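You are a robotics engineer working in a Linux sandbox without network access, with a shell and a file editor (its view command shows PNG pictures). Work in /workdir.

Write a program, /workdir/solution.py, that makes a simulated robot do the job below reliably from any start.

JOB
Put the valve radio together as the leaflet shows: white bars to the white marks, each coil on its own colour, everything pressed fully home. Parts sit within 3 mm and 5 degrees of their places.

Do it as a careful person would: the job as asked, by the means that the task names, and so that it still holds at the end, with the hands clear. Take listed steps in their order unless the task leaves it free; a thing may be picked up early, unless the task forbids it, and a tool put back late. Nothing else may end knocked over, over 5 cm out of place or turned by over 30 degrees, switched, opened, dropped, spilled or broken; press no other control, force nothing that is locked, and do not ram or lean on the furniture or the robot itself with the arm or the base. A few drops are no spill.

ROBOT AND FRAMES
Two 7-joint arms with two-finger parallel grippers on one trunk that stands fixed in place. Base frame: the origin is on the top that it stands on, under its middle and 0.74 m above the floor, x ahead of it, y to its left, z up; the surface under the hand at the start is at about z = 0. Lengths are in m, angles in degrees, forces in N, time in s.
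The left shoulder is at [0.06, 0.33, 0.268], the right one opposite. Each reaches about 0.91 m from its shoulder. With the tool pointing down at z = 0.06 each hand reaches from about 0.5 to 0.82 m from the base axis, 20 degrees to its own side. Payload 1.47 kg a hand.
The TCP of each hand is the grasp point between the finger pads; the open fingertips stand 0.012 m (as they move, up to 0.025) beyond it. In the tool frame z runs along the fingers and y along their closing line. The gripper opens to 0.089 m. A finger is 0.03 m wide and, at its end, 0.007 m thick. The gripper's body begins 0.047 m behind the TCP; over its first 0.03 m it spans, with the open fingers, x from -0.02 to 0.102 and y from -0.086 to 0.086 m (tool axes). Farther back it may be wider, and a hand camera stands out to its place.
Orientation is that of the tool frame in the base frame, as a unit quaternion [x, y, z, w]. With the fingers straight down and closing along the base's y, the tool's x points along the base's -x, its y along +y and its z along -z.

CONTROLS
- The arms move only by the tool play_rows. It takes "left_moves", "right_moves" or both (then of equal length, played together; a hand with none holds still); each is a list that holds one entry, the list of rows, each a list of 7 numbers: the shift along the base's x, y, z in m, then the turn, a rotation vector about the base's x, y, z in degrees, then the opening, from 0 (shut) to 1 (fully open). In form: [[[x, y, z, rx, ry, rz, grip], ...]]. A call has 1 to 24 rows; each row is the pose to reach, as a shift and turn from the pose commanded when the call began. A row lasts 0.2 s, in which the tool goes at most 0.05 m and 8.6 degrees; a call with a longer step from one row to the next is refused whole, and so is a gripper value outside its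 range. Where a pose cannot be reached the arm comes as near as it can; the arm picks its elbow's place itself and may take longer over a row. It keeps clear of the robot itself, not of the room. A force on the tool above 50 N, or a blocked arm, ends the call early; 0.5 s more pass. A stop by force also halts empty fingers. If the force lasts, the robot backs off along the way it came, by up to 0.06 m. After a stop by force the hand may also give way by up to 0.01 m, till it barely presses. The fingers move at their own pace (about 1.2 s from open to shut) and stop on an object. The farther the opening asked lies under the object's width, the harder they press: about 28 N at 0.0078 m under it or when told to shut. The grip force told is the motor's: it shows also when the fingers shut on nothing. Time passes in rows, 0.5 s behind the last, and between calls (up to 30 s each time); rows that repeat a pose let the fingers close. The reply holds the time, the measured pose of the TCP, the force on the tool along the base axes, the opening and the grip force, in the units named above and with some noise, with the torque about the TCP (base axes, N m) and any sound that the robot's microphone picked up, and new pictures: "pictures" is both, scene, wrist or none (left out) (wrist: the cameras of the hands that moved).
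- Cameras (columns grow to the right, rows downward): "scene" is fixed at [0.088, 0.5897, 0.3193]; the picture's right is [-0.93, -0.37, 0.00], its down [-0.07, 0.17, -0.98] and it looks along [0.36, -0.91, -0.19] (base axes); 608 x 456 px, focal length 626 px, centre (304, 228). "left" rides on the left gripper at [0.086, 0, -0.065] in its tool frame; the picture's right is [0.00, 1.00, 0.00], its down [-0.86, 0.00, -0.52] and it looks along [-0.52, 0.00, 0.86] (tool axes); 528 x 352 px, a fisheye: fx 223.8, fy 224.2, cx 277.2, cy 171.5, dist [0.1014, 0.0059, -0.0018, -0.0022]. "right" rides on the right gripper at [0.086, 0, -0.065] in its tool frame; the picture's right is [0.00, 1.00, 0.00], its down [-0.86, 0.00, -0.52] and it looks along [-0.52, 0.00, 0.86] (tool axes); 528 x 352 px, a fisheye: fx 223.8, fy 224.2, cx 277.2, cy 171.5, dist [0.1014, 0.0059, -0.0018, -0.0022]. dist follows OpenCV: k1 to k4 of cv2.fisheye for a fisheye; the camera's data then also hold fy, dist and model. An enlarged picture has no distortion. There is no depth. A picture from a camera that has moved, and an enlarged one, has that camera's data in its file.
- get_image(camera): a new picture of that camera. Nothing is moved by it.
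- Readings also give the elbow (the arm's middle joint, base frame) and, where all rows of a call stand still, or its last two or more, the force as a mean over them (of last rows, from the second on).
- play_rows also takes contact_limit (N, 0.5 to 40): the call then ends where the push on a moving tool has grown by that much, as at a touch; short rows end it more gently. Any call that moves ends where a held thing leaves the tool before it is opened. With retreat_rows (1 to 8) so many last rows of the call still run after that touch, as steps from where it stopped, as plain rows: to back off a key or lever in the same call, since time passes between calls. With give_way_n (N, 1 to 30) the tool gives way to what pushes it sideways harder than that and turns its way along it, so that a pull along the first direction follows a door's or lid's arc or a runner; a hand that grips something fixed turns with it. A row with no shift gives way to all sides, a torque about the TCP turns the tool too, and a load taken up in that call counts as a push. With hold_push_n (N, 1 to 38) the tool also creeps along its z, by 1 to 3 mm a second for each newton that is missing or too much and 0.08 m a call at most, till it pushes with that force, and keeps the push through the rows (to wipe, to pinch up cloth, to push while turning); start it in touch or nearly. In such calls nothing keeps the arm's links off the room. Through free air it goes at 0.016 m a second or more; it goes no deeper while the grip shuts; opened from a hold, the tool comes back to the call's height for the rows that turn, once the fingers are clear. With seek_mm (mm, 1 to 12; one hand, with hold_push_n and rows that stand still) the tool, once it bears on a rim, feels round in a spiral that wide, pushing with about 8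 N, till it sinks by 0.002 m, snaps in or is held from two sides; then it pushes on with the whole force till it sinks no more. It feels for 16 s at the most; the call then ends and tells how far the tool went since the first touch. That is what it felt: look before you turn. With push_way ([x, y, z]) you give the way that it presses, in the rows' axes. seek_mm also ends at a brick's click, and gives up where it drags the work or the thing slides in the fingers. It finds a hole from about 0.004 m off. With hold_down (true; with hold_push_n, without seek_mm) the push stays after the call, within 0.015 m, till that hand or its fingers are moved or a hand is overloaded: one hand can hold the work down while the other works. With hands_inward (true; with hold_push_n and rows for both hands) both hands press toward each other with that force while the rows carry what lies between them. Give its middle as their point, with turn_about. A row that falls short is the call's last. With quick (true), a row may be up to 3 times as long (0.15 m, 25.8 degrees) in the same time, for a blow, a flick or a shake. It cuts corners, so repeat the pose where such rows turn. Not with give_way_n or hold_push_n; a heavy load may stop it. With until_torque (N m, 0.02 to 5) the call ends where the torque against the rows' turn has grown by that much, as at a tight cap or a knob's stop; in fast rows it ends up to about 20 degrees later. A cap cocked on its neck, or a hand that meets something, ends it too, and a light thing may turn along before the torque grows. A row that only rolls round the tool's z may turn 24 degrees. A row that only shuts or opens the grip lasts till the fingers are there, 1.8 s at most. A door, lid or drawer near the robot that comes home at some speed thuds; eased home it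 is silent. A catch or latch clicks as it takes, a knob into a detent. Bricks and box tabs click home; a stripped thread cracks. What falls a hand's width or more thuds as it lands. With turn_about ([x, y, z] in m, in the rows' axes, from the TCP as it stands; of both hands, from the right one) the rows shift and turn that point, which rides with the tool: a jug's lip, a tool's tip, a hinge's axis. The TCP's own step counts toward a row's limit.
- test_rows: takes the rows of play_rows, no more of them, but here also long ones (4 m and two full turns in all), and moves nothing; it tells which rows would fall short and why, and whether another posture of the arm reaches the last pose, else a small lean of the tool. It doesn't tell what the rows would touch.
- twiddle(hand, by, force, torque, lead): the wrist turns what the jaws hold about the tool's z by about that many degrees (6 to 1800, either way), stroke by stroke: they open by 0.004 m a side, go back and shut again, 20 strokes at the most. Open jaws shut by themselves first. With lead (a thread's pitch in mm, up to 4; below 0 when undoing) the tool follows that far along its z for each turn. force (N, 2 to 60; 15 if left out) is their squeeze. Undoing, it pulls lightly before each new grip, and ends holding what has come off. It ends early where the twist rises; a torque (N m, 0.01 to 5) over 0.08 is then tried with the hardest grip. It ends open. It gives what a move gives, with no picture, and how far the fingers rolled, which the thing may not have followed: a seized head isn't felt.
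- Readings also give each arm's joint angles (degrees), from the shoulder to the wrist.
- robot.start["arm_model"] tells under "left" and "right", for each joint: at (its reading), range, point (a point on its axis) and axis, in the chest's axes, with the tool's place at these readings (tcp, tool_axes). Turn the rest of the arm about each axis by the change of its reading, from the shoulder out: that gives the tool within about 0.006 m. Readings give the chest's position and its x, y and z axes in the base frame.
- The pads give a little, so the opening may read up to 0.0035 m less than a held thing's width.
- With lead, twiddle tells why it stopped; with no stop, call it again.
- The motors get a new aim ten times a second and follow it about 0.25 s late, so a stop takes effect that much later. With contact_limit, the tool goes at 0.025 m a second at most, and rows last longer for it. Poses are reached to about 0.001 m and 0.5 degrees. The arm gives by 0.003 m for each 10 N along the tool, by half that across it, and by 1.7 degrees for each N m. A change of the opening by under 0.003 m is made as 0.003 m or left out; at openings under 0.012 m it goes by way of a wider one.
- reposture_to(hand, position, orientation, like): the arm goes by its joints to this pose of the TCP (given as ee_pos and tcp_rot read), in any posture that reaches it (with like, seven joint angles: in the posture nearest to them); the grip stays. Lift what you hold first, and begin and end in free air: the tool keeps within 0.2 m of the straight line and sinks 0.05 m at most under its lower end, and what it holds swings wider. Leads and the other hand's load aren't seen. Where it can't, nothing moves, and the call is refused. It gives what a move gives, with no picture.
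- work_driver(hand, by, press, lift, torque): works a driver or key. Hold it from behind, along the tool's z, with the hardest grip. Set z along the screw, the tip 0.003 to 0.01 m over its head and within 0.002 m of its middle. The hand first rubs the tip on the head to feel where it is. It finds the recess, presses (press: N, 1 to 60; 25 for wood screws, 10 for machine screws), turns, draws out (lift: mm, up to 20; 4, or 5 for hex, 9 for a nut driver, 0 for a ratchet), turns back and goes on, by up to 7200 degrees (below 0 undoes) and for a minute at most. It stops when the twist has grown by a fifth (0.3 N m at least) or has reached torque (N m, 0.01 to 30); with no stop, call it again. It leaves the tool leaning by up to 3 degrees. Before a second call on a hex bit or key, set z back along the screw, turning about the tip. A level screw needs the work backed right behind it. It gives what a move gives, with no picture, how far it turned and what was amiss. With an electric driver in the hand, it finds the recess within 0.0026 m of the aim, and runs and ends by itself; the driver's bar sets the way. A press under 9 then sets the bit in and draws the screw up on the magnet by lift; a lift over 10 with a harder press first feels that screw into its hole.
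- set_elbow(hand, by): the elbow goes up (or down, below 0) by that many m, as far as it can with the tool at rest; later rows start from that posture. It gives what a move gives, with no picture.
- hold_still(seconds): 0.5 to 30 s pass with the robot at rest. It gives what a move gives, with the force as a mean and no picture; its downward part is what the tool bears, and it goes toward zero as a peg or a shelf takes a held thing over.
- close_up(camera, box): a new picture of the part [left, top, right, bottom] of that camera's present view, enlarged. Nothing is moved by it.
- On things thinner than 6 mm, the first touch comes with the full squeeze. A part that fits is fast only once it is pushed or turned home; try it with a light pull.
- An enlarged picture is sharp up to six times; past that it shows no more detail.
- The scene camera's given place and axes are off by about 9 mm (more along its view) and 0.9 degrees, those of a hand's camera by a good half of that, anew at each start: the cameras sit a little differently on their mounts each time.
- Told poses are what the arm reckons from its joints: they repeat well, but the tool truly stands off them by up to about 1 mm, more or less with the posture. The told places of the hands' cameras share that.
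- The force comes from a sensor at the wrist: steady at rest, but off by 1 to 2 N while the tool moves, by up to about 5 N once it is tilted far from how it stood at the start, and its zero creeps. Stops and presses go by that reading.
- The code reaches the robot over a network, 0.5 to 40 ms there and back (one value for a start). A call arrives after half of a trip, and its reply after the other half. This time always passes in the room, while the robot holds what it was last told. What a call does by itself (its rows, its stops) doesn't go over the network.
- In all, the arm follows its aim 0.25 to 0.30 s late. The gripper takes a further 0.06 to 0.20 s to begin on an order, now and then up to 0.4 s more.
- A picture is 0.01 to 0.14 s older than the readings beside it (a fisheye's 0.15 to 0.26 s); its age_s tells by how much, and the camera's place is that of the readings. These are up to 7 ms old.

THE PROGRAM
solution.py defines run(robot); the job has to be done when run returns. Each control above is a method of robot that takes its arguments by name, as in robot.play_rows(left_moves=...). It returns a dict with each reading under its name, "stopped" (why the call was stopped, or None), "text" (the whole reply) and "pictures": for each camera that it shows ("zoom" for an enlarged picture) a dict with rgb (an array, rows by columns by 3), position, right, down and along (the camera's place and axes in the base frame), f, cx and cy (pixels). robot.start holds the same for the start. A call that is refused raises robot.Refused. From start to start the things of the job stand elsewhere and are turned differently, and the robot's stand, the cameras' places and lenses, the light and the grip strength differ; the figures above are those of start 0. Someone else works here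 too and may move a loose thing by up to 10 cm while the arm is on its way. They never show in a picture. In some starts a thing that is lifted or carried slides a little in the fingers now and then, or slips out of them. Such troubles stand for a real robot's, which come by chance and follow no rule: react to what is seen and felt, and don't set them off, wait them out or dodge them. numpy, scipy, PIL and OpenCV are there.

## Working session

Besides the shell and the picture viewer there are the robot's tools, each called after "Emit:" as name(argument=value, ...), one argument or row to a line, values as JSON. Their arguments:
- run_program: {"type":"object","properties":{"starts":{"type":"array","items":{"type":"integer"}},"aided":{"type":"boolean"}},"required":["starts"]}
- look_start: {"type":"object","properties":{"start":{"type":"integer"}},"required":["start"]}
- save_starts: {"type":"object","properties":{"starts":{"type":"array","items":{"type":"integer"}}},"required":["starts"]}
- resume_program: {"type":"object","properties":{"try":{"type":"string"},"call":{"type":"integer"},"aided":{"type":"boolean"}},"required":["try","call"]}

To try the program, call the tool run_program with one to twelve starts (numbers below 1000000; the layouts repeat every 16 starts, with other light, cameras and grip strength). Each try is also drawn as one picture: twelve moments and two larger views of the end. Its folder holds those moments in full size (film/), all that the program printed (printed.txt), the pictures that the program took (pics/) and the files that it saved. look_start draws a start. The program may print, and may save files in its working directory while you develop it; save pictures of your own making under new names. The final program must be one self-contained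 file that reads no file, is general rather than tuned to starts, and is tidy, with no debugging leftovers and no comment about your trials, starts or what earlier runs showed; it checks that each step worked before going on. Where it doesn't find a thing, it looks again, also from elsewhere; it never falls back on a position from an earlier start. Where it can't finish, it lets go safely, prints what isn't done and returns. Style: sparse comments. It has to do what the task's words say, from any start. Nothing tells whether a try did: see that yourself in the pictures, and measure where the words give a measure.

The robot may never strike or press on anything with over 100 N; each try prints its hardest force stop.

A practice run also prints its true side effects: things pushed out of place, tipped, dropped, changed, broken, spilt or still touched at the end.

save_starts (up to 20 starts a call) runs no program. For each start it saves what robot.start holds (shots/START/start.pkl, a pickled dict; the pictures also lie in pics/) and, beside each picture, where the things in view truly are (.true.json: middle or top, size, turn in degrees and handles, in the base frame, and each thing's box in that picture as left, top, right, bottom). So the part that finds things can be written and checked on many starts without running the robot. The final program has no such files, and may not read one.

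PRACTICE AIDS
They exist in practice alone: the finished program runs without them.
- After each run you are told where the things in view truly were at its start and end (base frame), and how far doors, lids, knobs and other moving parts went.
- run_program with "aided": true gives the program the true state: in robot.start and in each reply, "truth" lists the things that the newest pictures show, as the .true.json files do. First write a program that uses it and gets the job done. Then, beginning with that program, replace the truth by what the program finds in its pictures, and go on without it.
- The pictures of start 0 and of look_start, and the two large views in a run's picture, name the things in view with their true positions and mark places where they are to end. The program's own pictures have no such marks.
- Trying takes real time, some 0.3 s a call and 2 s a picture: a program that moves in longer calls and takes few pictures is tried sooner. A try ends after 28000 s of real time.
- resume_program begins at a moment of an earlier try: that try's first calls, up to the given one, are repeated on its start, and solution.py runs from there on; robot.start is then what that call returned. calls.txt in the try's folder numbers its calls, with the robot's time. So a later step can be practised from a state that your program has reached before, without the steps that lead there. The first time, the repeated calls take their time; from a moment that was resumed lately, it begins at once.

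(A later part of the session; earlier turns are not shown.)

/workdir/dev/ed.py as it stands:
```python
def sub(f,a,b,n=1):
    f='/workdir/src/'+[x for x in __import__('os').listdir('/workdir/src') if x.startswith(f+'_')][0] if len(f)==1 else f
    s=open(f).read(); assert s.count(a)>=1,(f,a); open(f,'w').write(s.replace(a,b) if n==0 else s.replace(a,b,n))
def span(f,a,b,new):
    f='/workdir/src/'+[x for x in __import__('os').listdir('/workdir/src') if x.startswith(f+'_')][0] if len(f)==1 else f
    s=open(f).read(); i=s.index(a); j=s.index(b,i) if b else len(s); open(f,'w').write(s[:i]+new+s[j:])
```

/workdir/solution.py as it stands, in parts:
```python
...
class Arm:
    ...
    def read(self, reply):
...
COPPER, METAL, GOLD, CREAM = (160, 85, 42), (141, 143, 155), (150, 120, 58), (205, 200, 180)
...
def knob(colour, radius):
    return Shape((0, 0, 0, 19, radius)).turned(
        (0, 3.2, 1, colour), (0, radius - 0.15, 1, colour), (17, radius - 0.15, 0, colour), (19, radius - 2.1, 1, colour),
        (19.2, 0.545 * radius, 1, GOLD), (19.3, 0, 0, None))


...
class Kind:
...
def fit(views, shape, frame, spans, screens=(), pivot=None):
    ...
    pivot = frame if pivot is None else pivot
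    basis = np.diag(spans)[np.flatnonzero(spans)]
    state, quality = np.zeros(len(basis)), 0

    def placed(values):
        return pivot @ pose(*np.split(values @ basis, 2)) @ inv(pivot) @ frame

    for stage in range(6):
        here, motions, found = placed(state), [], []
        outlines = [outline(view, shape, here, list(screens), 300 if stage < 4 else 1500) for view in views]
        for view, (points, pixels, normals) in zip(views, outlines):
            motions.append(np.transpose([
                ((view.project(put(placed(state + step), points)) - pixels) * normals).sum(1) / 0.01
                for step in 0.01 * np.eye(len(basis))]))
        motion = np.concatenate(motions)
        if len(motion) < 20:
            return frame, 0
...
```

```bash
cd /workdir && cat src/f_find.py; sed -n 1,300p src/g_job.py
```

```text
def colour_gain(views, chassis):
    top = grid(chassis @ pose(40 * Z), 80, 130, 4)
    return BLUE / np.median(np.concatenate([v.sample(top)[v.shows(v.project(top))] for v in views]), 0)


# ---------------------------------------------------------------- finding things

def likeness(rgb, paint, turn):
    """How well colours match the paint; faces that do not look up are darker and less true."""
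    up = (paint[:, 1] @ turn[2, :3]).clip(0)
    tone = np.log(paint[:, 2] * (0.55 + 0.45 * up[:, None]) + 12)
    off = np.log(np.maximum(rgb, 0) + 12) - tone
    spread = 0.12 - 0.07 * up + 0.25 * tone.std(-1)
    return np.exp(-0.5 * (off.mean(-1) / 0.5) ** 2 - 0.5 * (off.std(-1) / spread) ** 2)


def resemblance(view, shape, turn, places):
    """How much the view looks like the shape standing at each place, from 0 to 1."""
    paint = shape.paint[RANDOM.permutation(len(shape.paint))[:70]]
    a, b = (shape.edges[:, 2:4] @ turn[2] > 0.01).T
    edges = shape.edges[RANDOM.permutation(np.flatnonzero((a != b) | (shape.edges[:, 4, 0] > 0)))[:70]]
    eyes = (view.frame[:3, 3] - places) @ turn

    def facing(points, normals):
        return (eyes @ normals.T - (points * normals).sum(1)).clip(0)

    def mean(values, pixels, weights):
        return (values * view.shows(pixels) * weights).sum(1) / (weights.sum(1) + 1e-6)

    pixels = view.project(places[:, None] + paint[:, 0] @ turn.T)
    colour = mean(likeness(lookup(view.rgb, pixels), paint, turn), pixels, facing(paint[:, 0], paint[:, 1]))
    pixels = view.project(places[:, None] + edges[:, 0] @ turn.T)
    seen = facing(edges[:, 0], edges[:, 2]) + facing(edges[:, 0], edges[:, 3]) > 0
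    ahead = view.project(places[:, None] + (edges[:, 0] + edges[:, 1]) @ turn.T)
    ways = (lookup(view.ways, pixels) @ (-1, 1j) * (unit(ahead - pixels) @ (1, 1j)) ** 2).real
    return colour * mean(ways, pixels, seen)


def paint_match(views, shape, frame, screens):
    total = weights = 1e-6
    for view in views:
        points = put(frame, shape.paint[:, 0])
        weight = (unit(view.frame[:3, 3] - points) * (shape.paint[:, 1] @ frame[:3, :3].T)).sum(1).clip(0)
        weight *= in_sight(view, points, screens)
        total += weight @ likeness(view.sample(points[None])[0], shape.paint, frame)
        weights += weight.sum() + 0.1
    return total / weights


def wholeness(views, shape, frame, screens):
    """The share of edges found on the less well matched sides of the shape."""
    found, count = np.zeros(8), np.full(8, 3.)
    for view in views:
        points, pixels, normals = outline(view, shape, frame, screens)
        spaced = np.unique(pixels // 2, axis=0, return_index=True)[1]
        strength, offset = edge_peaks(view, pixels[spaced], normals[spaced], np.arange(-3, 4))
        sides = (heading((put(frame, points[spaced]) - shape.middle(frame)).T) // 45).astype(int) % 8
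        found += np.bincount(sides, (strength * (abs(offset) < 1.5)).max(1), 8)
        count += np.bincount(sides, minlength=8)
    return np.sort(found / count)[:6].mean()


def candidates(views, shape, turns, places, count):
    """The places and turns that look most like the shape in their two best views."""
    scores = np.zeros((len(views), len(turns), len(places)), np.float32)
    for view, table in zip(views, scores):
        seen = np.concatenate([in_sight(view, batch + shape.middle(turns[0]), TRUNK)
                               for batch in np.array_split(places, 20)]) | (len(places) == 1)
        if seen.any():
            table[:, seen] = [resemblance(view, shape, turn[:3, :3], places[seen] + turn[:3, 3]) for turn in turns]
    scores = np.sort(scores, axis=0)[-2:].mean(0)
    for _ in range(count):
        i, j = np.unravel_index(scores.argmax(), scores.shape)
        scores[:, norm(places - places[j], axis=1) < 20] = 0
        yield pose(places[j]), turns[i]


def search(views, shape, turns, places, screens=(), count=6):
    """The likeliest frames of an upright thing, each with its score."""
    results = []
    for place, turn in candidates(views, shape, turns, places, count):
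        frame, quality = fit(views, shape, place @ turn, (5, 5, 0, 0, 0, 10 * (len(turns) > 1)), screens, place)
        results.append((quality * np.sqrt(paint_match(views, shape, frame, screens)), frame))
    return sorted(results, key=lambda result: -result[0])


def fit_fallen(views, shape, frames, screens):
    """The best score and frame for a part that lies or leans about as one of the frames says."""
    results = []
    for frame in frames:
        for size in 1, 0.6:
            pivot = pose(shape.middle(frame), heading(frame[:, 2]) * Z)
            spans = size * np.array([6, 4, 5, 4 * (not shape.radius), 8, 10])
            frame = fit(views, shape, frame, spans, screens, pivot)[0]
        sunk = max(0, -2 - distance(screens, shape.skin(frame)).min())
        score = wholeness(views, shape, frame, screens) * np.sqrt(paint_match(views, shape, frame, screens))
        results.append((score / (1 + sunk / 5), frame))
    return max(results, key=lambda result: result[0])


def search_fallen(views, shape, places, screens):
    """The likeliest frames of a part that may lie any way up, each with its score."""
    turns = [pose(turn=yaw * Z) @ frame for frame in shape.lying() for yaw in range(0, 360, 15)]
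    turns += [pose(turn=yaw * Z) @ frame for frame in shape.on_end()
              for yaw in range(0, 180, 180 if shape.radius else 30)]
    results = [fit_fallen(views, shape, [place @ turn, place @ pose(turn=180 * Z) @ turn], screens)
               for place, turn in candidates(views, shape, turns, places, 20)]
    return sorted(results, key=lambda result: -result[0])


def settle(views, shape, frame, screens):
    """Decides from close views which way up a fallen part lies."""
    middle, level = shape.middle(frame), min(frame[:3, 2], frame[:3, 0], key=lambda axis: round(abs(axis[2])))
    turns = [pose(turn=(heading(level) + yaw) * Z) @ rest
             for rest in shape.lying() + shape.on_end() for yaw in (0, 90, 180, 270)]
    frames = [frame] + [moved(turn, middle - shape.middle(turn)) for turn in turns]
    return fit_fallen(views, shape, 3 * [fit_fallen(views, shape, frames, screens)[1]], screens)


def bar_turn(view, frame, screens):
    """How far round from its expected side the white bar shows, or None."""
    angles = np.arange(-180, 180, 0.5)
    out = about(Z, angles) @ -X
    points = put(frame, 15.1 * out + np.linspace(7, 15, 5)[:, None, None] * Z)
    white = np.log(view.sample(points).min(-1).mean(0).clip(0) + 8)
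    facing = (unit(view.frame[:3, 3] - points[0]) * (out @ frame[:3, :3].T)).sum(1)
    seen = (facing > 0.1) & in_sight(view, points[0], screens)

    def mean(low, high):
        return np.mean([np.roll(white, -i) for i in range(2 * low, 2 * high + 1)], axis=0)

    score = seen * (mean(-9, 9) - (mean(-17, -10) + mean(10, 17)) / 2)
    contrast = mean(-6, 6) - np.maximum(mean(-18, -13), mean(13, 18))
    return angles[score.argmax()] if score.max() > 0.2 and contrast[score.argmax()] > 0.2 else None


def find_wall(views, chassis):
    """The y at which the yellowish bench top ends on the right."""
    points = grid(pose(chassis[:3, 3] - 480 * Y), 150, 300, 2)
    warmth = []
    for view in views:
        rgb = np.log(view.sample(points).clip(0) + 12)
        warmth.append(np.ma.masked_array(rgb[..., 1] - rgb[..., 2], ~view.shows(view.project(points))))
    warmth = np.ma.median(np.ma.concatenate(warmth), axis=0).filled(0)
    drops = [warmth[i:i + 5].mean() - warmth[max(i - 30, 0):i].max() for i in range(1, len(warmth))]
    return points[0, np.argmax(drops) + 1, 1]


# ---------------------------------------------------------------- planning a grasp

PICK_MARGIN, PLACE_MARGIN = 12, 7


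@dataclass(eq=False)
class Part:
    kind: Kind
    frame: np.ndarray
    seated: bool = False
    handled: bool = False

    @property
    def fallen(self):
        return bool(lean(self.frame) > 8)


@dataclass
class Stop:
    """A tool pose among things, and the pose and posture from which the hand comes down to it."""
    tool: np.ndarray
    above: np.ndarray
    posture: np.ndarray
    cost: float


@dataclass
class Plan:
    cost: float
    grasp: np.ndarray = None  # the tool in the part's frame
    width: float = None
    pick: Stop = None
    place: Stop = None

    def suits(self, part):
        return norm(between(self.pick.tool, part.frame @ self.grasp)[0]) < 3.5


def plan_stop(tool, foot, solids, gap, reserve=4):
    """The best stop at a tool pose, or None; the hand lifts until the part's foot is above all else."""
    skin, stops = hand_points(gap), []
    lowest, top = moved(tool, -reserve * Z), moved(tool, (190 - foot) * Z)
    for low, cost in ranked_postures(lowest, solids)[:24:3]:
        if stops and cost > stops[-1].cost - 3:
            break
        whole, room = follow(low, top), hand_room(low, [], skin)[0]
        elbow_rooms = arm_room(whole, solids, [])
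        for share in 5, 4, 3:
            way, elbow_room = whole[:share + 1], elbow_rooms[:share + 1].min()
            if elbow_room > 14 and min(room, slack(way).min()) > 2 and hand_room(way[-1], solids, skin)[0] > 2:
                above = moved(lowest, share / 5 * (top - lowest)[:3, 3])
                strain = 6 * (5 - share) + max(0, 12 - room) ** 2 / 4 + (36 - elbow_room) ** 2 / 50
                stops.append(Stop(tool, above, follow(way[-1], above)[-1], cost + strain))
                stops[-1].info = f'q3 {low[2]:.0f} q4 {low[3]:.1f} q5 {low[4]:.0f} er {elbow_room:.0f} s {share}'  # dbg
                break
    return min(stops, key=lambda stop: stop.cost, default=None)


def tightness(solids, points):
    room = distance(solids, points + 4 * Z, 7).min()
    return np.inf if room < 1 else 0.6 * (7 - room) ** 2


def plan_grasp(part, goals, period, solids, shunned):
    """The best way to take a part so that it can be set down in one of the goal frames.

    There it may be turned about its axis by any multiple of the period."""
    if not goals:
        return Plan(np.inf)
    kind, shape, ends = part.kind, part.kind.shape, [part.frame, *goals]
    flat, pitch = kind.period == 180, lean(goals[0])
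    yaws = range(-180, 180, 90 if flat else 10)
    widths = {yaw: 2 * (shape.radius + shape.half[yaw % 180 == 0]) for yaw in yaws}

    def gap(end, yaw):
        return widths[yaw] + (PLACE_MARGIN if end else PICK_MARGIN)

    @cache
    def effort(how):
        yaw, tilt, aside, _ = how
        grasp = kind.grasp(*how)
        slant = max(180 - lean(part.frame @ grasp), abs(abs(tilt) - pitch))
        if slant > 66 or abs((part.frame @ grasp)[2, 1]) > 0.65:
            return np.inf
        blind = period == 360 and abs(yaw) > 40  # the camera would not see the bar
        tried = sum(30 / (1 + norm(between(other, grasp)[1]) / 8) for other in shunned)
        return 0.4 * slant + abs(aside) + 8 * blind + tried

    def cleared(yaw, tilt, *place):
        """The grasp, shifted to keep the fingers off what the part will rest on and rests on now."""
        turn = about(Z, yaw)
        for up, margin in (turn @ about(Y, np.sign(tilt) * pitch) @ Z, -2), (part.frame[2, :3], 3):
            hand = put(kind.grasp(yaw, tilt, *place), hand_points(widths[yaw]))
            lack, way = margin + (shape.skin(pose()) @ up).min() - (hand @ up).min(), (up @ turn)[::2]
            place = place + max(0, lack) * way / (way @ way)
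        return yaw, tilt, *place.round(1)

    def looseness(how):
        half = shape.half[how[0] % 180 != 0]
        section = pose(shape.height / 2 * Z, how[0] * Z) @ pose(turn=90 * X)
        hold = inv(kind.grasp(*how))
        x, _, z = grid(hold @ section, half, shape.height / 2 - 1, 1).T
        bite = np.minimum(15 - abs(x), 19 - abs(z + 19 - fingertip(widths[how[0]]))).max()
        return np.inf if bite < 4 + shape.height / 38 or shape.skin(hold)[:, 2].min() < -44 else max(0, 8 - bite) ** 2

    @cache
    def cramp(end, *how):
        tool = ends[end] @ kind.grasp(*how)
        if tool[2, 2] > -0.3:
            return np.inf
        return 40 * abs(tool[2, 1]) + tightness(solids, put(tool, hand_points(gap(end, how[0]))))

    @cache
    def stop(end, *how):
        foot = shape.skin(ends[end])[:, 2].min()
        return plan_stop(ends[end] @ kind.grasp(*how), foot, solids, gap(end, how[0]))

    best, height = Plan(np.inf), shape.height / 2 if pitch > 8 else kind.hold
    for how in sorted(product(yaws, range(-155, 156, 5), {-7 * flat, 0, 7 * flat}, [height]), key=effort):
        least = effort(how)
        if least >= best.cost - 2:
            break
        how = cleared(*how)
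        least += looseness(how) + cramp(0, *how)
        for end, spin in product(range(1, len(ends)), range(0, 360, period or 10)):
            if least >= best.cost - 2:
                break
            final = (how[0] + spin + 180) % 360 - 180, *how[1:]
            cost = least + cramp(end, *final)
            if cost < best.cost:
                pick = stop(0, *how)
                if not pick or least + pick.cost >= best.cost - 1:
                    break
                if cost + pick.cost < best.cost and (place := stop(end, *final)):
                    cost += pick.cost + place.cost + abs(pick.posture[6] - place.posture[6]) / 100
                    if cost < best.cost:
                        best = Plan(cost, kind.grasp(*how), widths[how[0]], pick, place)
                        best.info = f'plan {np.round(how, 1).tolist()} goal {end} {ends[end][:3, 3].round()} pitch {pitch:.0f} {final[0]} cost {best.cost:.0f} loose {looseness(how):.0f} tight {cramp(0, *how):.0f} {cramp(end, *final):.0f} stops {pick.cost:.0f} {place.cost:.0f} ({pick.info}) ({place.info})'  # dbg
    return best


def plan_presses(top, solids, joints):
    """Stops for pressing on a point with the shut fingertips, the best first."""
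    options = []
    for slant in 0, 5, 10, 15, 20:
        if sum(cost < slant + 4 for cost, _ in options) > 4:
            break
        for yaw, roll in product(range(-180, 180, 15), {-slant, slant}):
            tool = pointing(top + 0.1 * slant * Z, yaw) @ pose(turn=roll * X) @ pose(-fingertip(0) * Z)
            cost = slant + tightness(solids, put(tool, hand_points(0)))
            if cost < np.inf and (stop := plan_stop(tool, top[2], solids, 0, 25)):
                options.append((cost + stop.cost + abs(stop.posture - joints).max() / 20, stop))
    return [stop for _, stop in sorted(options, key=lambda option: option[0])]


def plan_drags(part, solids):
    """Stops on top of a hemmed-in part, the best first, and the way to draw it towards more room."""
    shape, options = part.kind.shape, []
    skin = shape.skin(part.frame)
    top = np.r_[shape.middle(part.frame)[:2], skin[:, 2].max()]
    way = max(about(Z, RANDOM.uniform(0, 360, 30)) @ X,
              key=lambda way: sum(free_space(solids, skin + far * way).min() for far in (8, 20, 35)))
    for yaw, slant, back in product(range(0, 360, 30), range(0, 41, 10), {0, shape.radius / 2}):
        tool = (pose(top - back * way, slant * np.cross(Z, way))
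                @ pointing(fingertip(0) * Z, heading(way) + yaw))
        swept = put(tool, hand_points(0)) + np.linspace(0 * way, 40 * way, 3)[:, None] - 6 * Z
        cost = slant / 2 - back + tightness(solids, swept)
        if cost < np.inf and (stop := plan_stop(tool, top[2], solids, 0, 10)):
            options.append((cost + stop.cost, stop))
    return [stop for _, stop in sorted(options, key=lambda option: option[0])], way


def free_space(solids, points):
    """How far points are from everything that reaches up to them."""
    level = points[:, 2].min() + 6
    return distance([solid for solid in solids + TRUNK if solid.box[1, 2] > level], points, 70)


def viewpoint(target, away, yaw, tilt):
    tool = pointing((0, 0, 0), yaw, tilt)
    return moved(tool, target - put(tool @ LENS, away * about(X, 14) @ Z))


# ---------------------------------------------------------------- the bench as seen

class Camera:
    def __init__(self, arm):
        self.arm = arm
        self.fisheye = View(arm.robot.start['pictures'][arm.side], pose())
        self.lens = inv(arm.tool) @ self.fisheye.told
        self.mount, self.gain = pose(), 1

    def view(self, points=None):
        """An enlarged view round the points, or the whole view."""
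        arm = self.arm
        arm.rest()
        if points is None:
            picture = arm.robot.get_image(camera=arm.side)['pictures'][arm.side]
        else:
            pixels = self.fisheye.project(points, arm.tool @ self.lens @ self.mount)
            size = np.array(self.fisheye.rgb.shape[1::-1])
            half = np.clip(np.ptp(pixels, axis=0).max() / 2 + 4, 45, 145)
            middle = ((pixels.min(0) + pixels.max(0)) / 2).clip(half, size - half)
            box = np.r_[middle - half, middle + half].astype(int).tolist()
            picture = arm.robot.close_up(camera=arm.side, box=box)['pictures']['zoom']
        keep('view', mount=self.mount, gain=self.gain, tool=arm.tool, width=arm.width, side=arm.side)
        return View(picture, self.mount, self.gain, fingers(arm.tool, arm.width))


class Bench:
    def __init__(self, arm):
        self.arm, self.camera = arm, Camera(arm)
        self.chassis = self.rack = None
        self.parts = []
        self.stray = 0  # how far the camera's stations are varied
        self.furniture = [  # a cautious guess until the bench has been seen
            Solid(pose(), (-900, -900, -99), (900, 900, 150)),
            Solid(pose(), (550, -900, 0), (900, 900, 270)),
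            Solid(pose(), (-900, -2000, 0), (900, min(arm.tool[1, 3] - 85, -520), 2000))]

    def solids(self, but=None):
        solids = list(self.furniture)
        if self.chassis is not None and but is not CHASSIS:
            solids += CHASSIS.solids(self.chassis)
        if self.rack is not None and but is not RACK:
            solids += RACK.solids(self.rack)
        return solids + [s for p in self.parts if p is not but for s in p.kind.shape.solids(p.frame)]

    def is_seat(self, frame):
        return distance(CHASSIS.solids(self.chassis), frame[:3, 3] - 15 * Z) < 0

    def tour(self, stations, half=None):
        """Views from each station (target, distance, yaw, tilt) that can be reached."""
        views = []
        self.arm.grip(OPEN)
        for target, away, yaw, tilt in stations:
            solids, options = self.solids(), []
            x, y, twist = self.stray * RANDOM.uniform(-1, 1, 3)
            for turn, back in product((0, -20, 20, -45, 45), (0, 40, 80)):
                tool = viewpoint(target + (x, y + back, 0), away, yaw + turn + twist, tilt)
                posture, cost = best_posture(tool, solids)
                if posture is not None and hand_room(posture, solids, hand_points(OPEN, 16))[0] > 25:
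                    options.append((cost + abs(turn) / 4 + back / 5, tool, posture))
            if options:
                _, tool, posture = min(options, key=lambda option: option[0])
                self.arm.travel(tool, solids, posture)
                views.append(self.camera.view(half and target + corners((-half, -half, 0), (half, half, 0))))
        return views

    def learn(self):
        """Finds the chassis, calibrates the camera on it and maps the furniture."""
        for x, y, yaw in (310, -290, 25), (300, -170, 60), (330, -330, -90):
            wide = self.tour([(np.array([x, y, 0]), 450, yaw, 17)])
            chassis = find_chassis(wide[0]) if wide else None
            if chassis is not None:
                break
        else:
            raise Trouble('the chassis is not in sight')
        self.chassis, self.camera.gain = chassis, self.camera.gain * colour_gain(wide, chassis)
        self.map_furniture(wide)
        top = put(chassis, 45 * Z)
        views = self.tour([(top, 230, 60, 30), (top, 210, 175, 20), (top, 230, -90, -10),
                           (top, 200, -60, 20), (top, 220, 0, -5)], 120)
        self.camera.gain = self.camera.gain * colour_gain(views, chassis)
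        self.camera.mount, self.chassis = calibrate(views, chassis)
        self.map_furniture(wide + self.tour([(put(self.chassis, (120, -130, 0)), 330, 180, 17)]))
        self.furniture.pop()

    def map_furniture(self, views):
        views = [View(view.picture, self.camera.mount, self.camera.gain, view.screens) for view in views]
        origin = pose(self.chassis[:3, 3])
        wall = find_wall(views, self.chassis) - origin[1, 3]
        slopes = [pose(turn=yaw * Z) @ pose(turn=-62 * Y) for yaw in range(-12, 13, 2)]
        spots = grid(origin @ pose((200, -110, 0)), 80, 170, 5).reshape(-1, 3)
        score, leaflet = search(views, LEAFLET, slopes, spots, count=3)[0]
        dbg('wall', wall, 'leaflet', score, leaflet[:3, 3])
        half = 214 if score > 0.2 else 900
        self.furniture = [
            Solid(origin, (-900, -900, -99), (900, 900, 0)),
            Solid(origin, (-900, -2000, 0), (900, wall + 3, 2000)),
            Solid(origin, (400, -900, 0), (900, 900, 2000)),
            Solid(leaflet, (-5, -half, -250), (303, half, 4)),
            Solid(origin, (-100, 190, 0), (400, 900, 110)),  # the neighbouring kit
            Solid(origin, (-400, -900, 0), (400, -150, 135))]  # parts not yet seen

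    def overview(self, *stations):
        origin = pose(self.chassis[:3, 3])
        return self.tour([(put(origin, (x, y, 0)), 350, yaw, tilt) for x, y, yaw, tilt in stations], 300)

    def missing(self, kind):
        return len(kind.seats) - sum(part.kind is kind for part in self.parts)

    def survey(self):
        """Finds every part that is not home yet."""
        views = self.overview((120, -130, 180, 17), (100, -300, -100, 17), (-60, -300, -90, 10))
        self.identify(views)
        if any(map(self.missing, KINDS)):
            views += self.overview((-130, -80, 90, 17), (-90, 90, 60, 17), (110, 60, 30, 17))
        for kind in KINDS:
            while self.missing(kind) and (part := self.find_fallen(kind, views)):
```

```bash
cd /workdir && sed -n 301,750p src/g_job.py
```

```text
                self.parts.append(part)
                self.find_bar(part)

    def identify(self, views):
        """Finds the rack, and the parts that stand upright or are where they were."""
        known, self.parts = self.parts, [part for part in self.parts if part.seated]
        spots = grid(pose(self.chassis[:3, 3] - 180 * Y), 280, 320, 4).reshape(-1, 3)

        def free(margin, but=None):
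            return spots[distance(self.solids(but), spots + 15 * Z) > margin]

        def admit(kind, results):
            dbg(' found', kind.name, [(round(float(q), 2), f[:2, 3].round().tolist()) for q, f in results[:3]])
            for score, frame in results:
                if score > 0.42 and self.missing(kind) and distance(self.solids(), kind.shape.middle(frame)) > 0:
                    self.parts.append(Part(kind, frame))

        others = self.solids(RACK)
        racks = [] if self.rack is None else search(views, RACK, [self.rack], np.zeros((1, 3)), others, 1)
        if self.missing(PLUG):
            turns = [pose(20 * Z, yaw * Z) for yaw in range(0, 180, 30)]
            plug = search(views, PLUG.shape, turns, free(8, RACK), others, 3)[0][1]
            turns = [pose(turn=yaw * Z) @ inv(pose((*PLUG.slots[0], 20))) for yaw in range(0, 360, 2)]
            racks += search(views, RACK, turns, plug[None, :3, 3], others, 1)
        score, self.rack = max(racks, key=lambda rack: rack[0])
        dbg('rack', score, self.rack[:3, 3], heading(self.rack[:, 0]))
        for kind in sorted(filter(self.missing, KINDS), key=lambda kind: not kind.slots):
            frames = [part.frame for part in known if part.kind is kind and not part.seated]
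            frames += [self.rack @ pose((*slot, 20)) for slot in kind.slots]
            admit(kind, [fit(views, kind.shape, frame, (3, 3, 0, 0, 0, 0), RACK.solids(self.rack), pose())[::-1]
                         for frame in frames])
            if self.missing(kind) and not kind.slots:
                admit(kind, search(views, kind.shape, [pose()], free(10), self.solids()))

    def find_fallen(self, kind, views):
        """Searches everywhere for a part that may lie any way up, and checks each likely place from near by."""
        shape, screens, results = kind.shape, self.solids() + TRUNK, [(0, None)]
        spots = grid(pose(self.chassis[:3, 3] - (20, 100, 0)), 310, 400, 5).reshape(-1, 3)
        for base, frame in (RACK, self.rack), (CHASSIS, self.chassis):
            spots[distance(base.solids(frame), spots + 5 * Z) < 0, 2] += base.height
        spots = spots[distance(screens, spots + 15 * Z) > 6]
        keep('search', kind=kind.name, n=len(views), chassis=self.chassis, rack=self.rack, furniture=[vars(s) for s in self.furniture], parts=[(p.kind.name, p.frame, p.seated) for p in self.parts])
        for score, frame in search_fallen(views, shape, spots, screens)[:4]:
            if score > 0.6 * results[0][0]:
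                bearing = heading(frame[:, 2])
                dbg(' candidate', kind.name, f'{score:.2f}', shape.middle(frame), round(lean(frame)), round(bearing))
                close = self.tour([(shape.middle(frame), 250, bearing + side, -12) for side in (30, 150, 270)], 70)
                keep('close', n=len(close), frame=frame)
                results.append(settle(close if len(close) > 1 else close + views, shape, frame, screens))
                dbg(' settled', len(close), f'{results[-1][0]:.2f}', shape.middle(results[-1][1]), round(lean(results[-1][1])), round(heading(results[-1][1][:, 2])), truth_near(shape.middle(frame)))
                results.sort(key=lambda result: -result[0])
        return Part(kind, results[0][1]) if results[0][0] > 0.35 else None

    def plans(self, part, seat, shunned):
        """Plans to take a part to its seat, else to a place to stand, else to a handier place to lie."""
        kind, shape, solids = part.kind, part.kind.shape, self.solids(part)

        def vacant(frame):
            return norm((frame - part.frame)[:3, 3]) > 5 and free_space(solids, shape.skin(frame)).min() > 6

        def awkwardness(bed):
            tools = [bed @ kind.grasp(round(heading(bed[2])) + yaw, tilt, 0, kind.hold)
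                     for yaw, tilt in ((0, 55), (180, -35))]
            return min(tightness(solids + TRUNK, put(tool, hand_points(70, 16)) + 20 * Z)
                       + best_posture(tool, solids)[1] for tool in tools)

        def onward(part, shunned=()):
            bar_known = kind.period < 360 or not part.fallen
            yield plan_grasp(part, [seat] * bar_known, kind.period, solids, shunned)
            yield plan_grasp(part, stands, kind.period % 360, solids, shunned)

        places, spots = grid(pose(self.chassis[:3, 3] - 140 * Y), 200, 260, 10).reshape(-1, 3), []
        room = free_space(solids, places) - abs(norm(places - SHOULDER, axis=1) - 410) / 10
        for _ in range(5):
            spots.append(places[room.argmax()])
            room[norm(places - spots[-1], axis=1) < 80] = -np.inf
        slots = {*kind.slots, *POCKETS} if kind.slots and kind is not CRYSTAL else kind.slots
        stands = list(filter(vacant, [self.rack @ pose((*slot, 20)) for slot in slots] or map(pose, spots)))
        yield from onward(part, shunned)
        beds = [pose(spot, yaw * Z) @ lying for lying in shape.lying() for spot in spots for yaw in range(0, 360, 30)]
        beds = (bed for bed in sorted(filter(vacant, beds), key=awkwardness)[:40]
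                if any(plan.cost < 70 for plan in onward(Part(kind, bed))))
        yield plan_grasp(part, list(islice(beds, 8)), kind.period % 360, solids, shunned)

    def locate(self, part, earlier=None):
        """Looks at a loose part again and gives the view, unless it is hidden in it.

        An earlier view of the part helps to tell its height."""
        shape, screens = part.kind.shape, self.solids(part)
        upright = pose(shape.middle(part.frame))
        reach, turn = 3 if earlier else 6, 4 * (part.kind.period == 180 or part.fallen)
        view = self.camera.view(shape.bounds(part.frame, 2 * reach + 5))
        frame, quality = best_fit([view], shape, [part.frame], (reach, reach, 0, 0, 0, turn), screens, upright)
        dbg(' locate', between(part.frame, frame)[0], frame[:3, 3], f'{heading(frame[:, 0]):.1f} q{quality:.2f}', truth_near(frame[:3, 3]))
        if in_sight(view, shape.skin(part.frame), screens).mean() < 0.5:
            return None
        if quality < 0.35:
            raise Trouble('it is not where it was')
        if earlier:
            both, agreement = fit([earlier, view], shape, frame, (2, 2, 1.5, 0, 0, turn), screens, upright)
            dbg('  both', between(frame, both)[0], both[:3, 3], f'q{agreement:.2f}')
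            if abs(both[2, 3] - frame[2, 3]) < 2.5 and agreement > 0.7 * quality:
                frame = both
            keep('locate', kind=part.kind.name, frame=frame)
        part.frame = frame
        return view

    def find_bar(self, part):
        """Looks at an upright keyed part from several sides until the place of its white bar is confirmed."""
        if part.kind.period < 360 or part.fallen:
            return
        turns, sides = [0], [35, -35, 80, -80, 130, -130, 180, 0, 58, -58, 105, -105, 155, -155]
        for _ in range(len(sides)):
            bearing = heading(part.frame[:, 0]) + sides.pop(0)
            for view in self.tour([(part.frame[:3, 3], 260, bearing, -15)], 60):
                turn = bar_turn(view, part.frame, self.solids(part))
                dbg(' bar from', round(bearing), turn)
                if turn is None:
                    continue
                if any(abs((turn - other + 180) % 360 - 180) < 9 for other in turns):
                    part.frame = part.frame @ pose(turn=turn * (abs(turn) > 4) * Z)
                    return
                turns.append(turn)
                sides[:0] = turn + 25, turn - 25


# ---------------------------------------------------------------- the work

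class Fitter:
    def __init__(self, robot):
        self.arm = Arm(robot, 'right')
        self.bench = Bench(self.arm)
        self.witness = Camera(Arm(robot, 'left'))
        self.hold = None  # the held part in the tool frame
        self.zero = None  # force and torque before the last touch
        self.mishap = None  # what went wrong in the last step

    def park_left(self):
        left = self.witness.arm
        x, y, z = left.aim[:3, 3]
        left.line(moved(left.aim, (min(0, 420 - x), 0, max(0, 350 - z))))
        mirrored = best_posture(pointing((380, -330, 350), 90), [])[0]
        left.jump(pointing((380, 330, 350), -90), mirrored)

    def post_witness(self):
        """Holds the left hand's camera beside the chassis and calibrates it there."""
        camera, chassis = self.witness, self.bench.chassis
        tool = pointing((0, 0, 0), -90, -30)
        camera.arm.line(moved(tool, chassis[:3, 3] + (-55, 400, 260) - (tool @ LENS)[:3, 3]))
        self.bench.furniture.append(Solid(camera.arm.tool, (-110, -90, -400), (115, 90, 25)))
        for _ in range(3):
            views = [camera.view(put(chassis, corners((-90, y - 80, 0), (90, y + 80, 50)))) for y in (-60, 60)]
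            pivot = moved(views[0].frame, put(chassis, 40 * Z) - views[0].frame[:3, 3])
            seen, quality = best_fit(views, CHASSIS, [chassis], (12, 12, 14, 1, 1, 1.2), [], pivot)
            dbg('witness', quality)
            if quality > 0.3:
                camera.mount = inv(views[0].told) @ chassis @ inv(seen) @ views[0].frame
                camera.gain = camera.gain * colour_gain(views, seen)
            if quality > 0.45:
                return

    def prepare(self):
        self.park_left()
        self.bench.learn()
        self.bench.survey()
        self.post_witness()

    def drag(self, part):
        """Draws a part away from its neighbours under the shut fingertips."""
        arm, bench = self.arm, self.bench
        stops, way = plan_drags(part, bench.solids(part))
        for stop in stops[:9:3]:
            arm.grip(0)
            arm.travel(stop.above, bench.solids(), stop.posture)
            if arm.reaches(moved(stop.tool, -6 * Z), bench.solids()):
                self.touch_down(moved(stop.tool, -6 * Z), 28)
                dbg(' DRAG', way, round(lean(stop.tool)), (arm.tool - stop.tool)[:3, 3], arm.force - self.zero[0])
                arm.shift(40 * way, 2, hold_push_n=max(1, 4 + float(self.zero[0][2])), push_way=[0, 0, -1])
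                dbg('  dragged', (arm.tool - stop.tool)[:3, 3], arm.force - self.zero[0])
                arm.aim = arm.tool
                return arm.rise()

    def choose(self, kind, seat, shunned):
        """The loose part of the kind that is easiest to bring nearer to the seat, and the plan for it."""
        bench, options = self.bench, []
        choices = {part: bench.plans(part, seat, shunned)
                   for part in bench.parts if part.kind is kind and not part.seated}
        if not choices:
            raise Trouble('it is not in sight')
        for detour in 0, 100 if any(part.handled for part in choices) else 25, 150:
            if all(cost > detour + 20 for cost, *_ in options):
                for part, plans in choices.items():
                    plan = next(plans)
                    options.append((plan.cost + detour, part, plan))
        _, part, plan = min(options, key=lambda option: option[0])
        if not plan.pick:
            for part in [part for part in choices if part.fallen or not kind.slots][:1]:
                self.drag(part)
            raise Trouble('no grasp has room')
        dbg(kind.name, plan.info)
        return part, plan

    def approach(self, kind, seat, shunned):
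        """Brings the open fingers just over a loose part of the kind; gives the part and the plan."""
        arm, bench, checked = self.arm, self.bench, []
        for _ in range(8):
            part, plan = self.choose(kind, seat, shunned)
            arm.grip(plan.width + PICK_MARGIN)
            shunned.append(plan.grasp)
            arm.travel(plan.pick.above, bench.solids(), plan.pick.posture)
            if not arm.reaches(moved(plan.pick.tool, -2 * Z), bench.solids()):
                dbg(' not in reach')
                continue
            shunned.pop()
            view = bench.locate(part)
            if plan.suits(part):
                tool = part.frame @ plan.grasp
                height = (kind.shape.skin(part.frame) - put(tool, kind.depth * Z))[:, 2].max() + 30
                arm.go(moved(tool, height * Z), 20)
                view = bench.locate(part, view)
            if not plan.suits(part):
                arm.rise()
                continue
            bar_hidden = plan.grasp[0, 0] > -0.6
            if kind.period < 360 or part.fallen or part in checked or (bar_hidden and not shunned):
                return part, plan
            turn = view and bar_turn(view, part.frame, bench.solids(part))
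            if turn is not None and abs(turn) < 8:
                return part, plan
            arm.rise()
            bench.find_bar(part)
            checked.append(part)
        raise Trouble('the hand cannot get at it')

    def take(self, part, plan):
        arm = self.arm
        arm.go(part.frame @ plan.grasp, contact_limit=8)
        arm.grip(0)
        if not arm.holds() or abs(arm.width - plan.width) > 3.5:
            arm.grip(max(arm.width, plan.width) + PICK_MARGIN)
            raise Trouble('the grasp missed')
        dbg(' gripped', arm.width, *between(part.frame @ plan.grasp, arm.tool))
        self.hold = inv(arm.tool) @ part.frame

    def carry(self, part, stop):
        arm = self.arm
        arm.rise()
        if arm.width < 6:
            raise Trouble('it slipped out of the fingers')
        load = put(self.hold, part.kind.shape.edges[::25, 0])
        arm.travel(stop.above, self.bench.solids(part), stop.posture, load)

    def measure(self, part, seat):
        """Finds how the part sits in the fingers, from both hands' cameras."""
        arm, bench, kind = self.arm, self.bench, part.kind
        if not arm.holds():
            raise Trouble('it slipped out of the fingers')
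        part.frame = arm.tool @ self.hold
        points = np.r_[kind.shape.bounds(part.frame, 8), put(seat, corners((-30, -30, 0), (30, 30, 0)))]
        views = [camera.view(points) for camera in (bench.camera, self.witness)]
        for view in views:
            view.screens = fingers(arm.tool, arm.width)
            seen, quality = fit([view], CHASSIS, bench.chassis, (3, 3, 0, 0, 0, 0), bench.solids(CHASSIS))
            if quality > 0.35:
                view.frame = bench.chassis @ inv(seen) @ view.frame
            dbg(' chassis', between(bench.chassis, seen)[0][:2], f'q{quality:.2f}')
        turns = {0: (3, 6, 0), 180: (1, 6, 1), 360: (3, 6, 4)}[kind.period]
        frame, quality = best_fit(
            views, kind.shape, [moved(part.frame, -sag * Z) for sag in (0, 5, 10, 16)],
            (3, 1.5, 5, *turns), bench.solids(part), arm.tool @ pose(kind.depth * Z))
        if kind.period == 360 and bench.is_seat(seat):
            frame = fit_key(views, kind.shape, frame, bench.solids(part))
        keep('hand', kind=kind.name, frame=frame, hold=self.hold, tool=arm.tool, width=arm.width, eyes=[v.frame for v in views], parts=[(p.kind.name, p.frame) for p in bench.parts if p is not part], chassis=bench.chassis)
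        dbg(' in hand', *between(self.hold, inv(arm.tool) @ frame), f'q{quality:.2f} at', frame[:3, 3], f'{heading(frame[:, 0]):.1f}', truth_near(put(frame, 20 * Z)))
        if quality > 0.3:
            self.hold = inv(arm.tool) @ frame

    def touch_down(self, goal, height):
        """Settles exactly over the goal and comes down until something is felt."""
        arm = self.arm
        over = moved(goal, height * Z)
        for _ in range(3):
            shift, turn = between(arm.tool, over)
            if norm(shift[:2]) < 0.35 and abs(shift[2]) < 2 and norm(turn) < 0.7:
                break
            arm.go(moved(arm.aim, shift, turn), 10)
        arm.rest()
        self.zero = arm.force, arm.torque
        arm.shift(-height * Z, 3, contact_limit=4)

    def push(self, goal, floor, limit, axis=None):
        """Presses down, yielding sideways and about the axis; gives the height left above the goal.

        It ends at the floor or at the force limit, which is eased once the part has snapped in."""
        arm, stalls, hardest = self.arm, 0, 17
        for _ in range(30):
            force, torque = arm.force - self.zero[0], arm.torque - self.zero[1]
            off = goal[:3, 3] - arm.tool[:3, 3]
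            twist = 0 if axis is None else (torque - np.cross(axis - arm.tool[:3, 3], force))[2]
            dbg('   push', -off, force, round(twist))
            if arm.snapped():
                limit, stalls = min(limit, hardest + 8), 2
            hardest = max(hardest, force[2])
            stalls += force[2] > limit - 1.5
            if stalls > 2 or -off[2] < floor or norm(force) > 46:
                break
            shift = 0.2 * force + 0.3 * off
            shift[2] = -min(2, 0.25 * (limit - force[2]) + 0.1)
            if not arm.line(moved(arm.aim, shift, np.clip(twist / 250, -1, 1) * (abs(twist) > 35) * Z)):
                break
        return arm.tool[2, 3] - goal[2, 3]

    def insert(self, part, seat):
        """Sets the held part far enough into the seat to stand by itself."""
        arm, kind = self.arm, part.kind
        hover = moved(seat, (130 - seat[2, 3]) * Z)
        pushing = kind.stroke - 6.5, 14, seat[:3, 3] if kind.period else None
        for attempt in range(5):
            for look in range(4):
                shift, turn = between(arm.aim, hover @ inv(self.hold))
                arm.go(hover @ inv(self.hold), 20)
                if look and norm(shift) < 4 and norm(turn) < 4:
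                    break
                self.measure(part, seat)
            goal, arm.sounds = seat @ inv(self.hold), ''
            if not arm.reaches(moved(goal, pushing[0] * Z), self.bench.solids(part)):
                dbg(' not in reach at the seat')
                if not (stop := plan_stop(goal, seat[2, 3], self.bench.solids(part), arm.width)):
                    break
                self.carry(part, stop)
                continue
            self.touch_down(goal, 70 if kind is CAN else kind.stroke + 6)
            left = self.push(goal, *pushing)
            if left > kind.stroke - 3.5 and attempt % 2:
                arm.ease()
                arm.line(arm.aim, hold_push_n=10, seek_mm=3, push_way=[0, 0, -1])
                arm.aim = arm.tool
                dbg(' SEEK', (arm.tool - goal)[:3, 3])
                left = self.push(moved(goal, (arm.tool - goal)[:3, 3] * (1, 1, 0)), *pushing)
            arm.ease()
            if not arm.holds():
                raise Trouble('it slipped out of the fingers')
            if left < kind.stroke - 3.5 or arm.snapped():
                return
            dbg(' MISSED', left)
        raise Trouble('it does not go in')

    def put_back(self, part, stop, source):
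        arm = self.arm
        try:
            self.carry(part, stop)
            self.insert(part, source)
        except Trouble:
            if arm.holds():
                arm.shift(-(arm.tool @ self.hold)[2, 3] * Z, contact_limit=3)

    def place(self, kind, seat, shunned):
        """Takes a loose part and stands it in the seat, or sets it down where it is easier to take."""
        arm = self.arm
        part, plan = self.approach(kind, seat, shunned)
        source, seat = part.frame, plan.place.tool @ inv(plan.grasp)
        shunned.append(plan.grasp)
        self.take(part, plan)
        try:
            self.carry(part, plan.place)
            self.insert(part, seat)
        except Trouble as trouble:
            dbg('trouble in hand:', trouble)
            if arm.holds():
                self.put_back(part, plan.pick, source)
            raise
        finally:
            arm.grip(plan.width + PLACE_MARGIN)
        part.frame, part.seated, part.handled = seat, self.bench.is_seat(seat), True
        arm.rise()
        if not part.seated:
            shunned.clear()
            self.bench.find_bar(part)

    def press(self, part):
        """Presses a seated part home with the shut fingertips."""
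        arm, bench = self.arm, self.bench
        top = put(part.frame, part.kind.shape.height * Z)
        for stop in plan_presses(top, bench.solids(part), arm.joints)[:9:3]:
            arm.grip(0)
            arm.travel(stop.above, bench.solids(), stop.posture)
            if not arm.reaches(moved(stop.tool, -14 * Z), bench.solids()):
                dbg(' press not in reach')
                continue
            self.touch_down(stop.tool, 14)
            left = self.push(stop.tool, -4, 44)
            arm.rise()
            dbg(' DONE' if abs(left) < 2.5 else ' ODD', round(left, 1), arm.sounds)
            if left < -3.5:
                part.seated = False
                raise Trouble('it did not stay in its seat')
            if left < (2.5 if arm.snapped() else 0.3):
                return
        raise Trouble('it does not go fully home')

    def complete(self, kind, seat, shunned):
        """Brings a part home; after a mishap it looks over the bench again first."""
        if self.mishap:
            self.arm.rise()
            self.bench.survey()
        for _ in range(5):
            for part in self.bench.parts:
                if part.seated and norm((part.frame - seat)[:3, 3]) < 1:
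                    return self.press(part)
            self.place(kind, seat, shunned)
        raise Trouble('it cannot be turned the right way up')

    def persist(self, step, *details):
        """Repeats a step until it works, looking from other places; gives the mishap if it never does."""
        for attempt in range(7):
            self.bench.stray = 25 * (attempt > 1)
            try:
                step(*details)
            except (Trouble, self.arm.robot.Refused) as trouble:
                self.mishap = str(trouble)
                dbg('TROUBLE', self.mishap, _STATE['n'])
            else:
                self.mishap = None
                break
        return self.mishap

    def work(self):
        if mishap := self.persist(self.prepare):
            print(f'Not done: the whole radio: {mishap}')
            return
        failed = []
        for kind in KINDS:
            for spot in kind.seats:
                if spot[:2] in failed:
                    mishap = 'its coil is not home'
                else:
                    mishap = self.persist(self.complete, kind, self.bench.chassis @ pose(spot), [])
                if mishap:
                    failed.append(spot[:2])
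                    print(f'Not done: {kind.name} at {spot[:2]} on the chassis: {mishap}')
        if mishap := self.persist(self.arm.rise):
            print(f'Not done: taking the hand clear: {mishap}')


def run(robot):
    Fitter(robot).work()
```

```bash
cd /workdir && python - <<'EOF'
exec(open('dev/ed.py').read())
sub('e',"here, motions, found = placed(state), [], []","here, motions = placed(state), []")
sub('g',"        x, y, z = left.aim[:3, 3]\n","        x, _, z = left.aim[:3, 3]\n")
sub('d',"""        (0, 3.2, 1, colour), (0, radius - 0.15, 1, colour), (17, radius - 0.15, 0, colour), (19, radius - 2.1, 1, colour),
        (19.2, 0.545 * radius, 1, GOLD), (19.3, 0, 0, None))""",
"""        (0, 3.2, 1, colour), (0, radius - 0.15, 1, colour), (17, radius - 0.15, 0, colour),
        (19, radius - 2.1, 1, colour), (19.2, 0.545 * radius, 1, GOLD), (19.3, 0, 0, None))""")
EOF
python mkfinal.py && python -c "import solution; print('ok')" && grep -n "dbg\|keep(\|open(\|imwrite\|\.save\|print(" solution.py; grep -n "#" solution.py | grep -v "^[0-9]*:# ---"; python - <<'EOF'
import re
s=open('/workdir/solution.py').read()
print('triple blanks', [s[:m.start()].count('\n')+1 for m in re.finditer(r'\n\n\n\n',s)])
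EOF
```

```text
unused in module {'stroke', 'seats', 'depth', 'handled', 'seated'}
1657 lines; long: []
ok
1640:            print(f'Not done: the whole radio: {mishap}')
1651:                    print(f'Not done: {kind.name} at {spot[:2]} on the chassis: {mishap}')
1653:            print(f'Not done: taking the hand clear: {mishap}')
105:LIMITS = np.array([[-110, -116, -78, -3, -78, 2, -175], [125, 50, 78, 181, 78, 178, 175]])  # the range used
106:CAPSULES = [  # link, two ends, radius
130:    outlines = [  # x from, x to, y, z
403:        self.ways = cv2.GaussianBlur(ways, (0, 0), 1.5)  # edge directions, at twice their angle
440:PINS = [(6, 4.5, 1.6), (6, -4.5, 1.6), (-5, 6.5, 2), (-5, -6.5, 2)]  # x, y, radius
565:    seats: list  # where its foot rests on the chassis when it is home
566:    slots: list  # where it stands in the rack
567:    hold: float  # height at which the pads bear
568:    depth: float  # how far beyond the TCP they do so
569:    stroke: float  # from first touch to home
570:    period: int  # turn after which it fits again; 0 if any turn fits
972:    grasp: np.ndarray = None  # the tool in the part's frame
1026:        blind = period == 360 and abs(yaw) > 40  # the camera would not see the bar
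1154:        self.stray = 0  # how far the camera's stations are varied
1155:        self.furniture = [  # a cautious guess until the bench has been seen
1221:            Solid(origin, (-100, 190, 0), (400, 900, 110)),  # the neighbouring kit
1222:            Solid(origin, (-400, -900, 0), (400, -150, 135))]  # parts not yet seen
1362:        self.hold = None  # the held part in the tool frame
1363:        self.zero = None  # force and torque before the last touch
1364:        self.mishap = None  # what went wrong in the last step
triple blanks []
```

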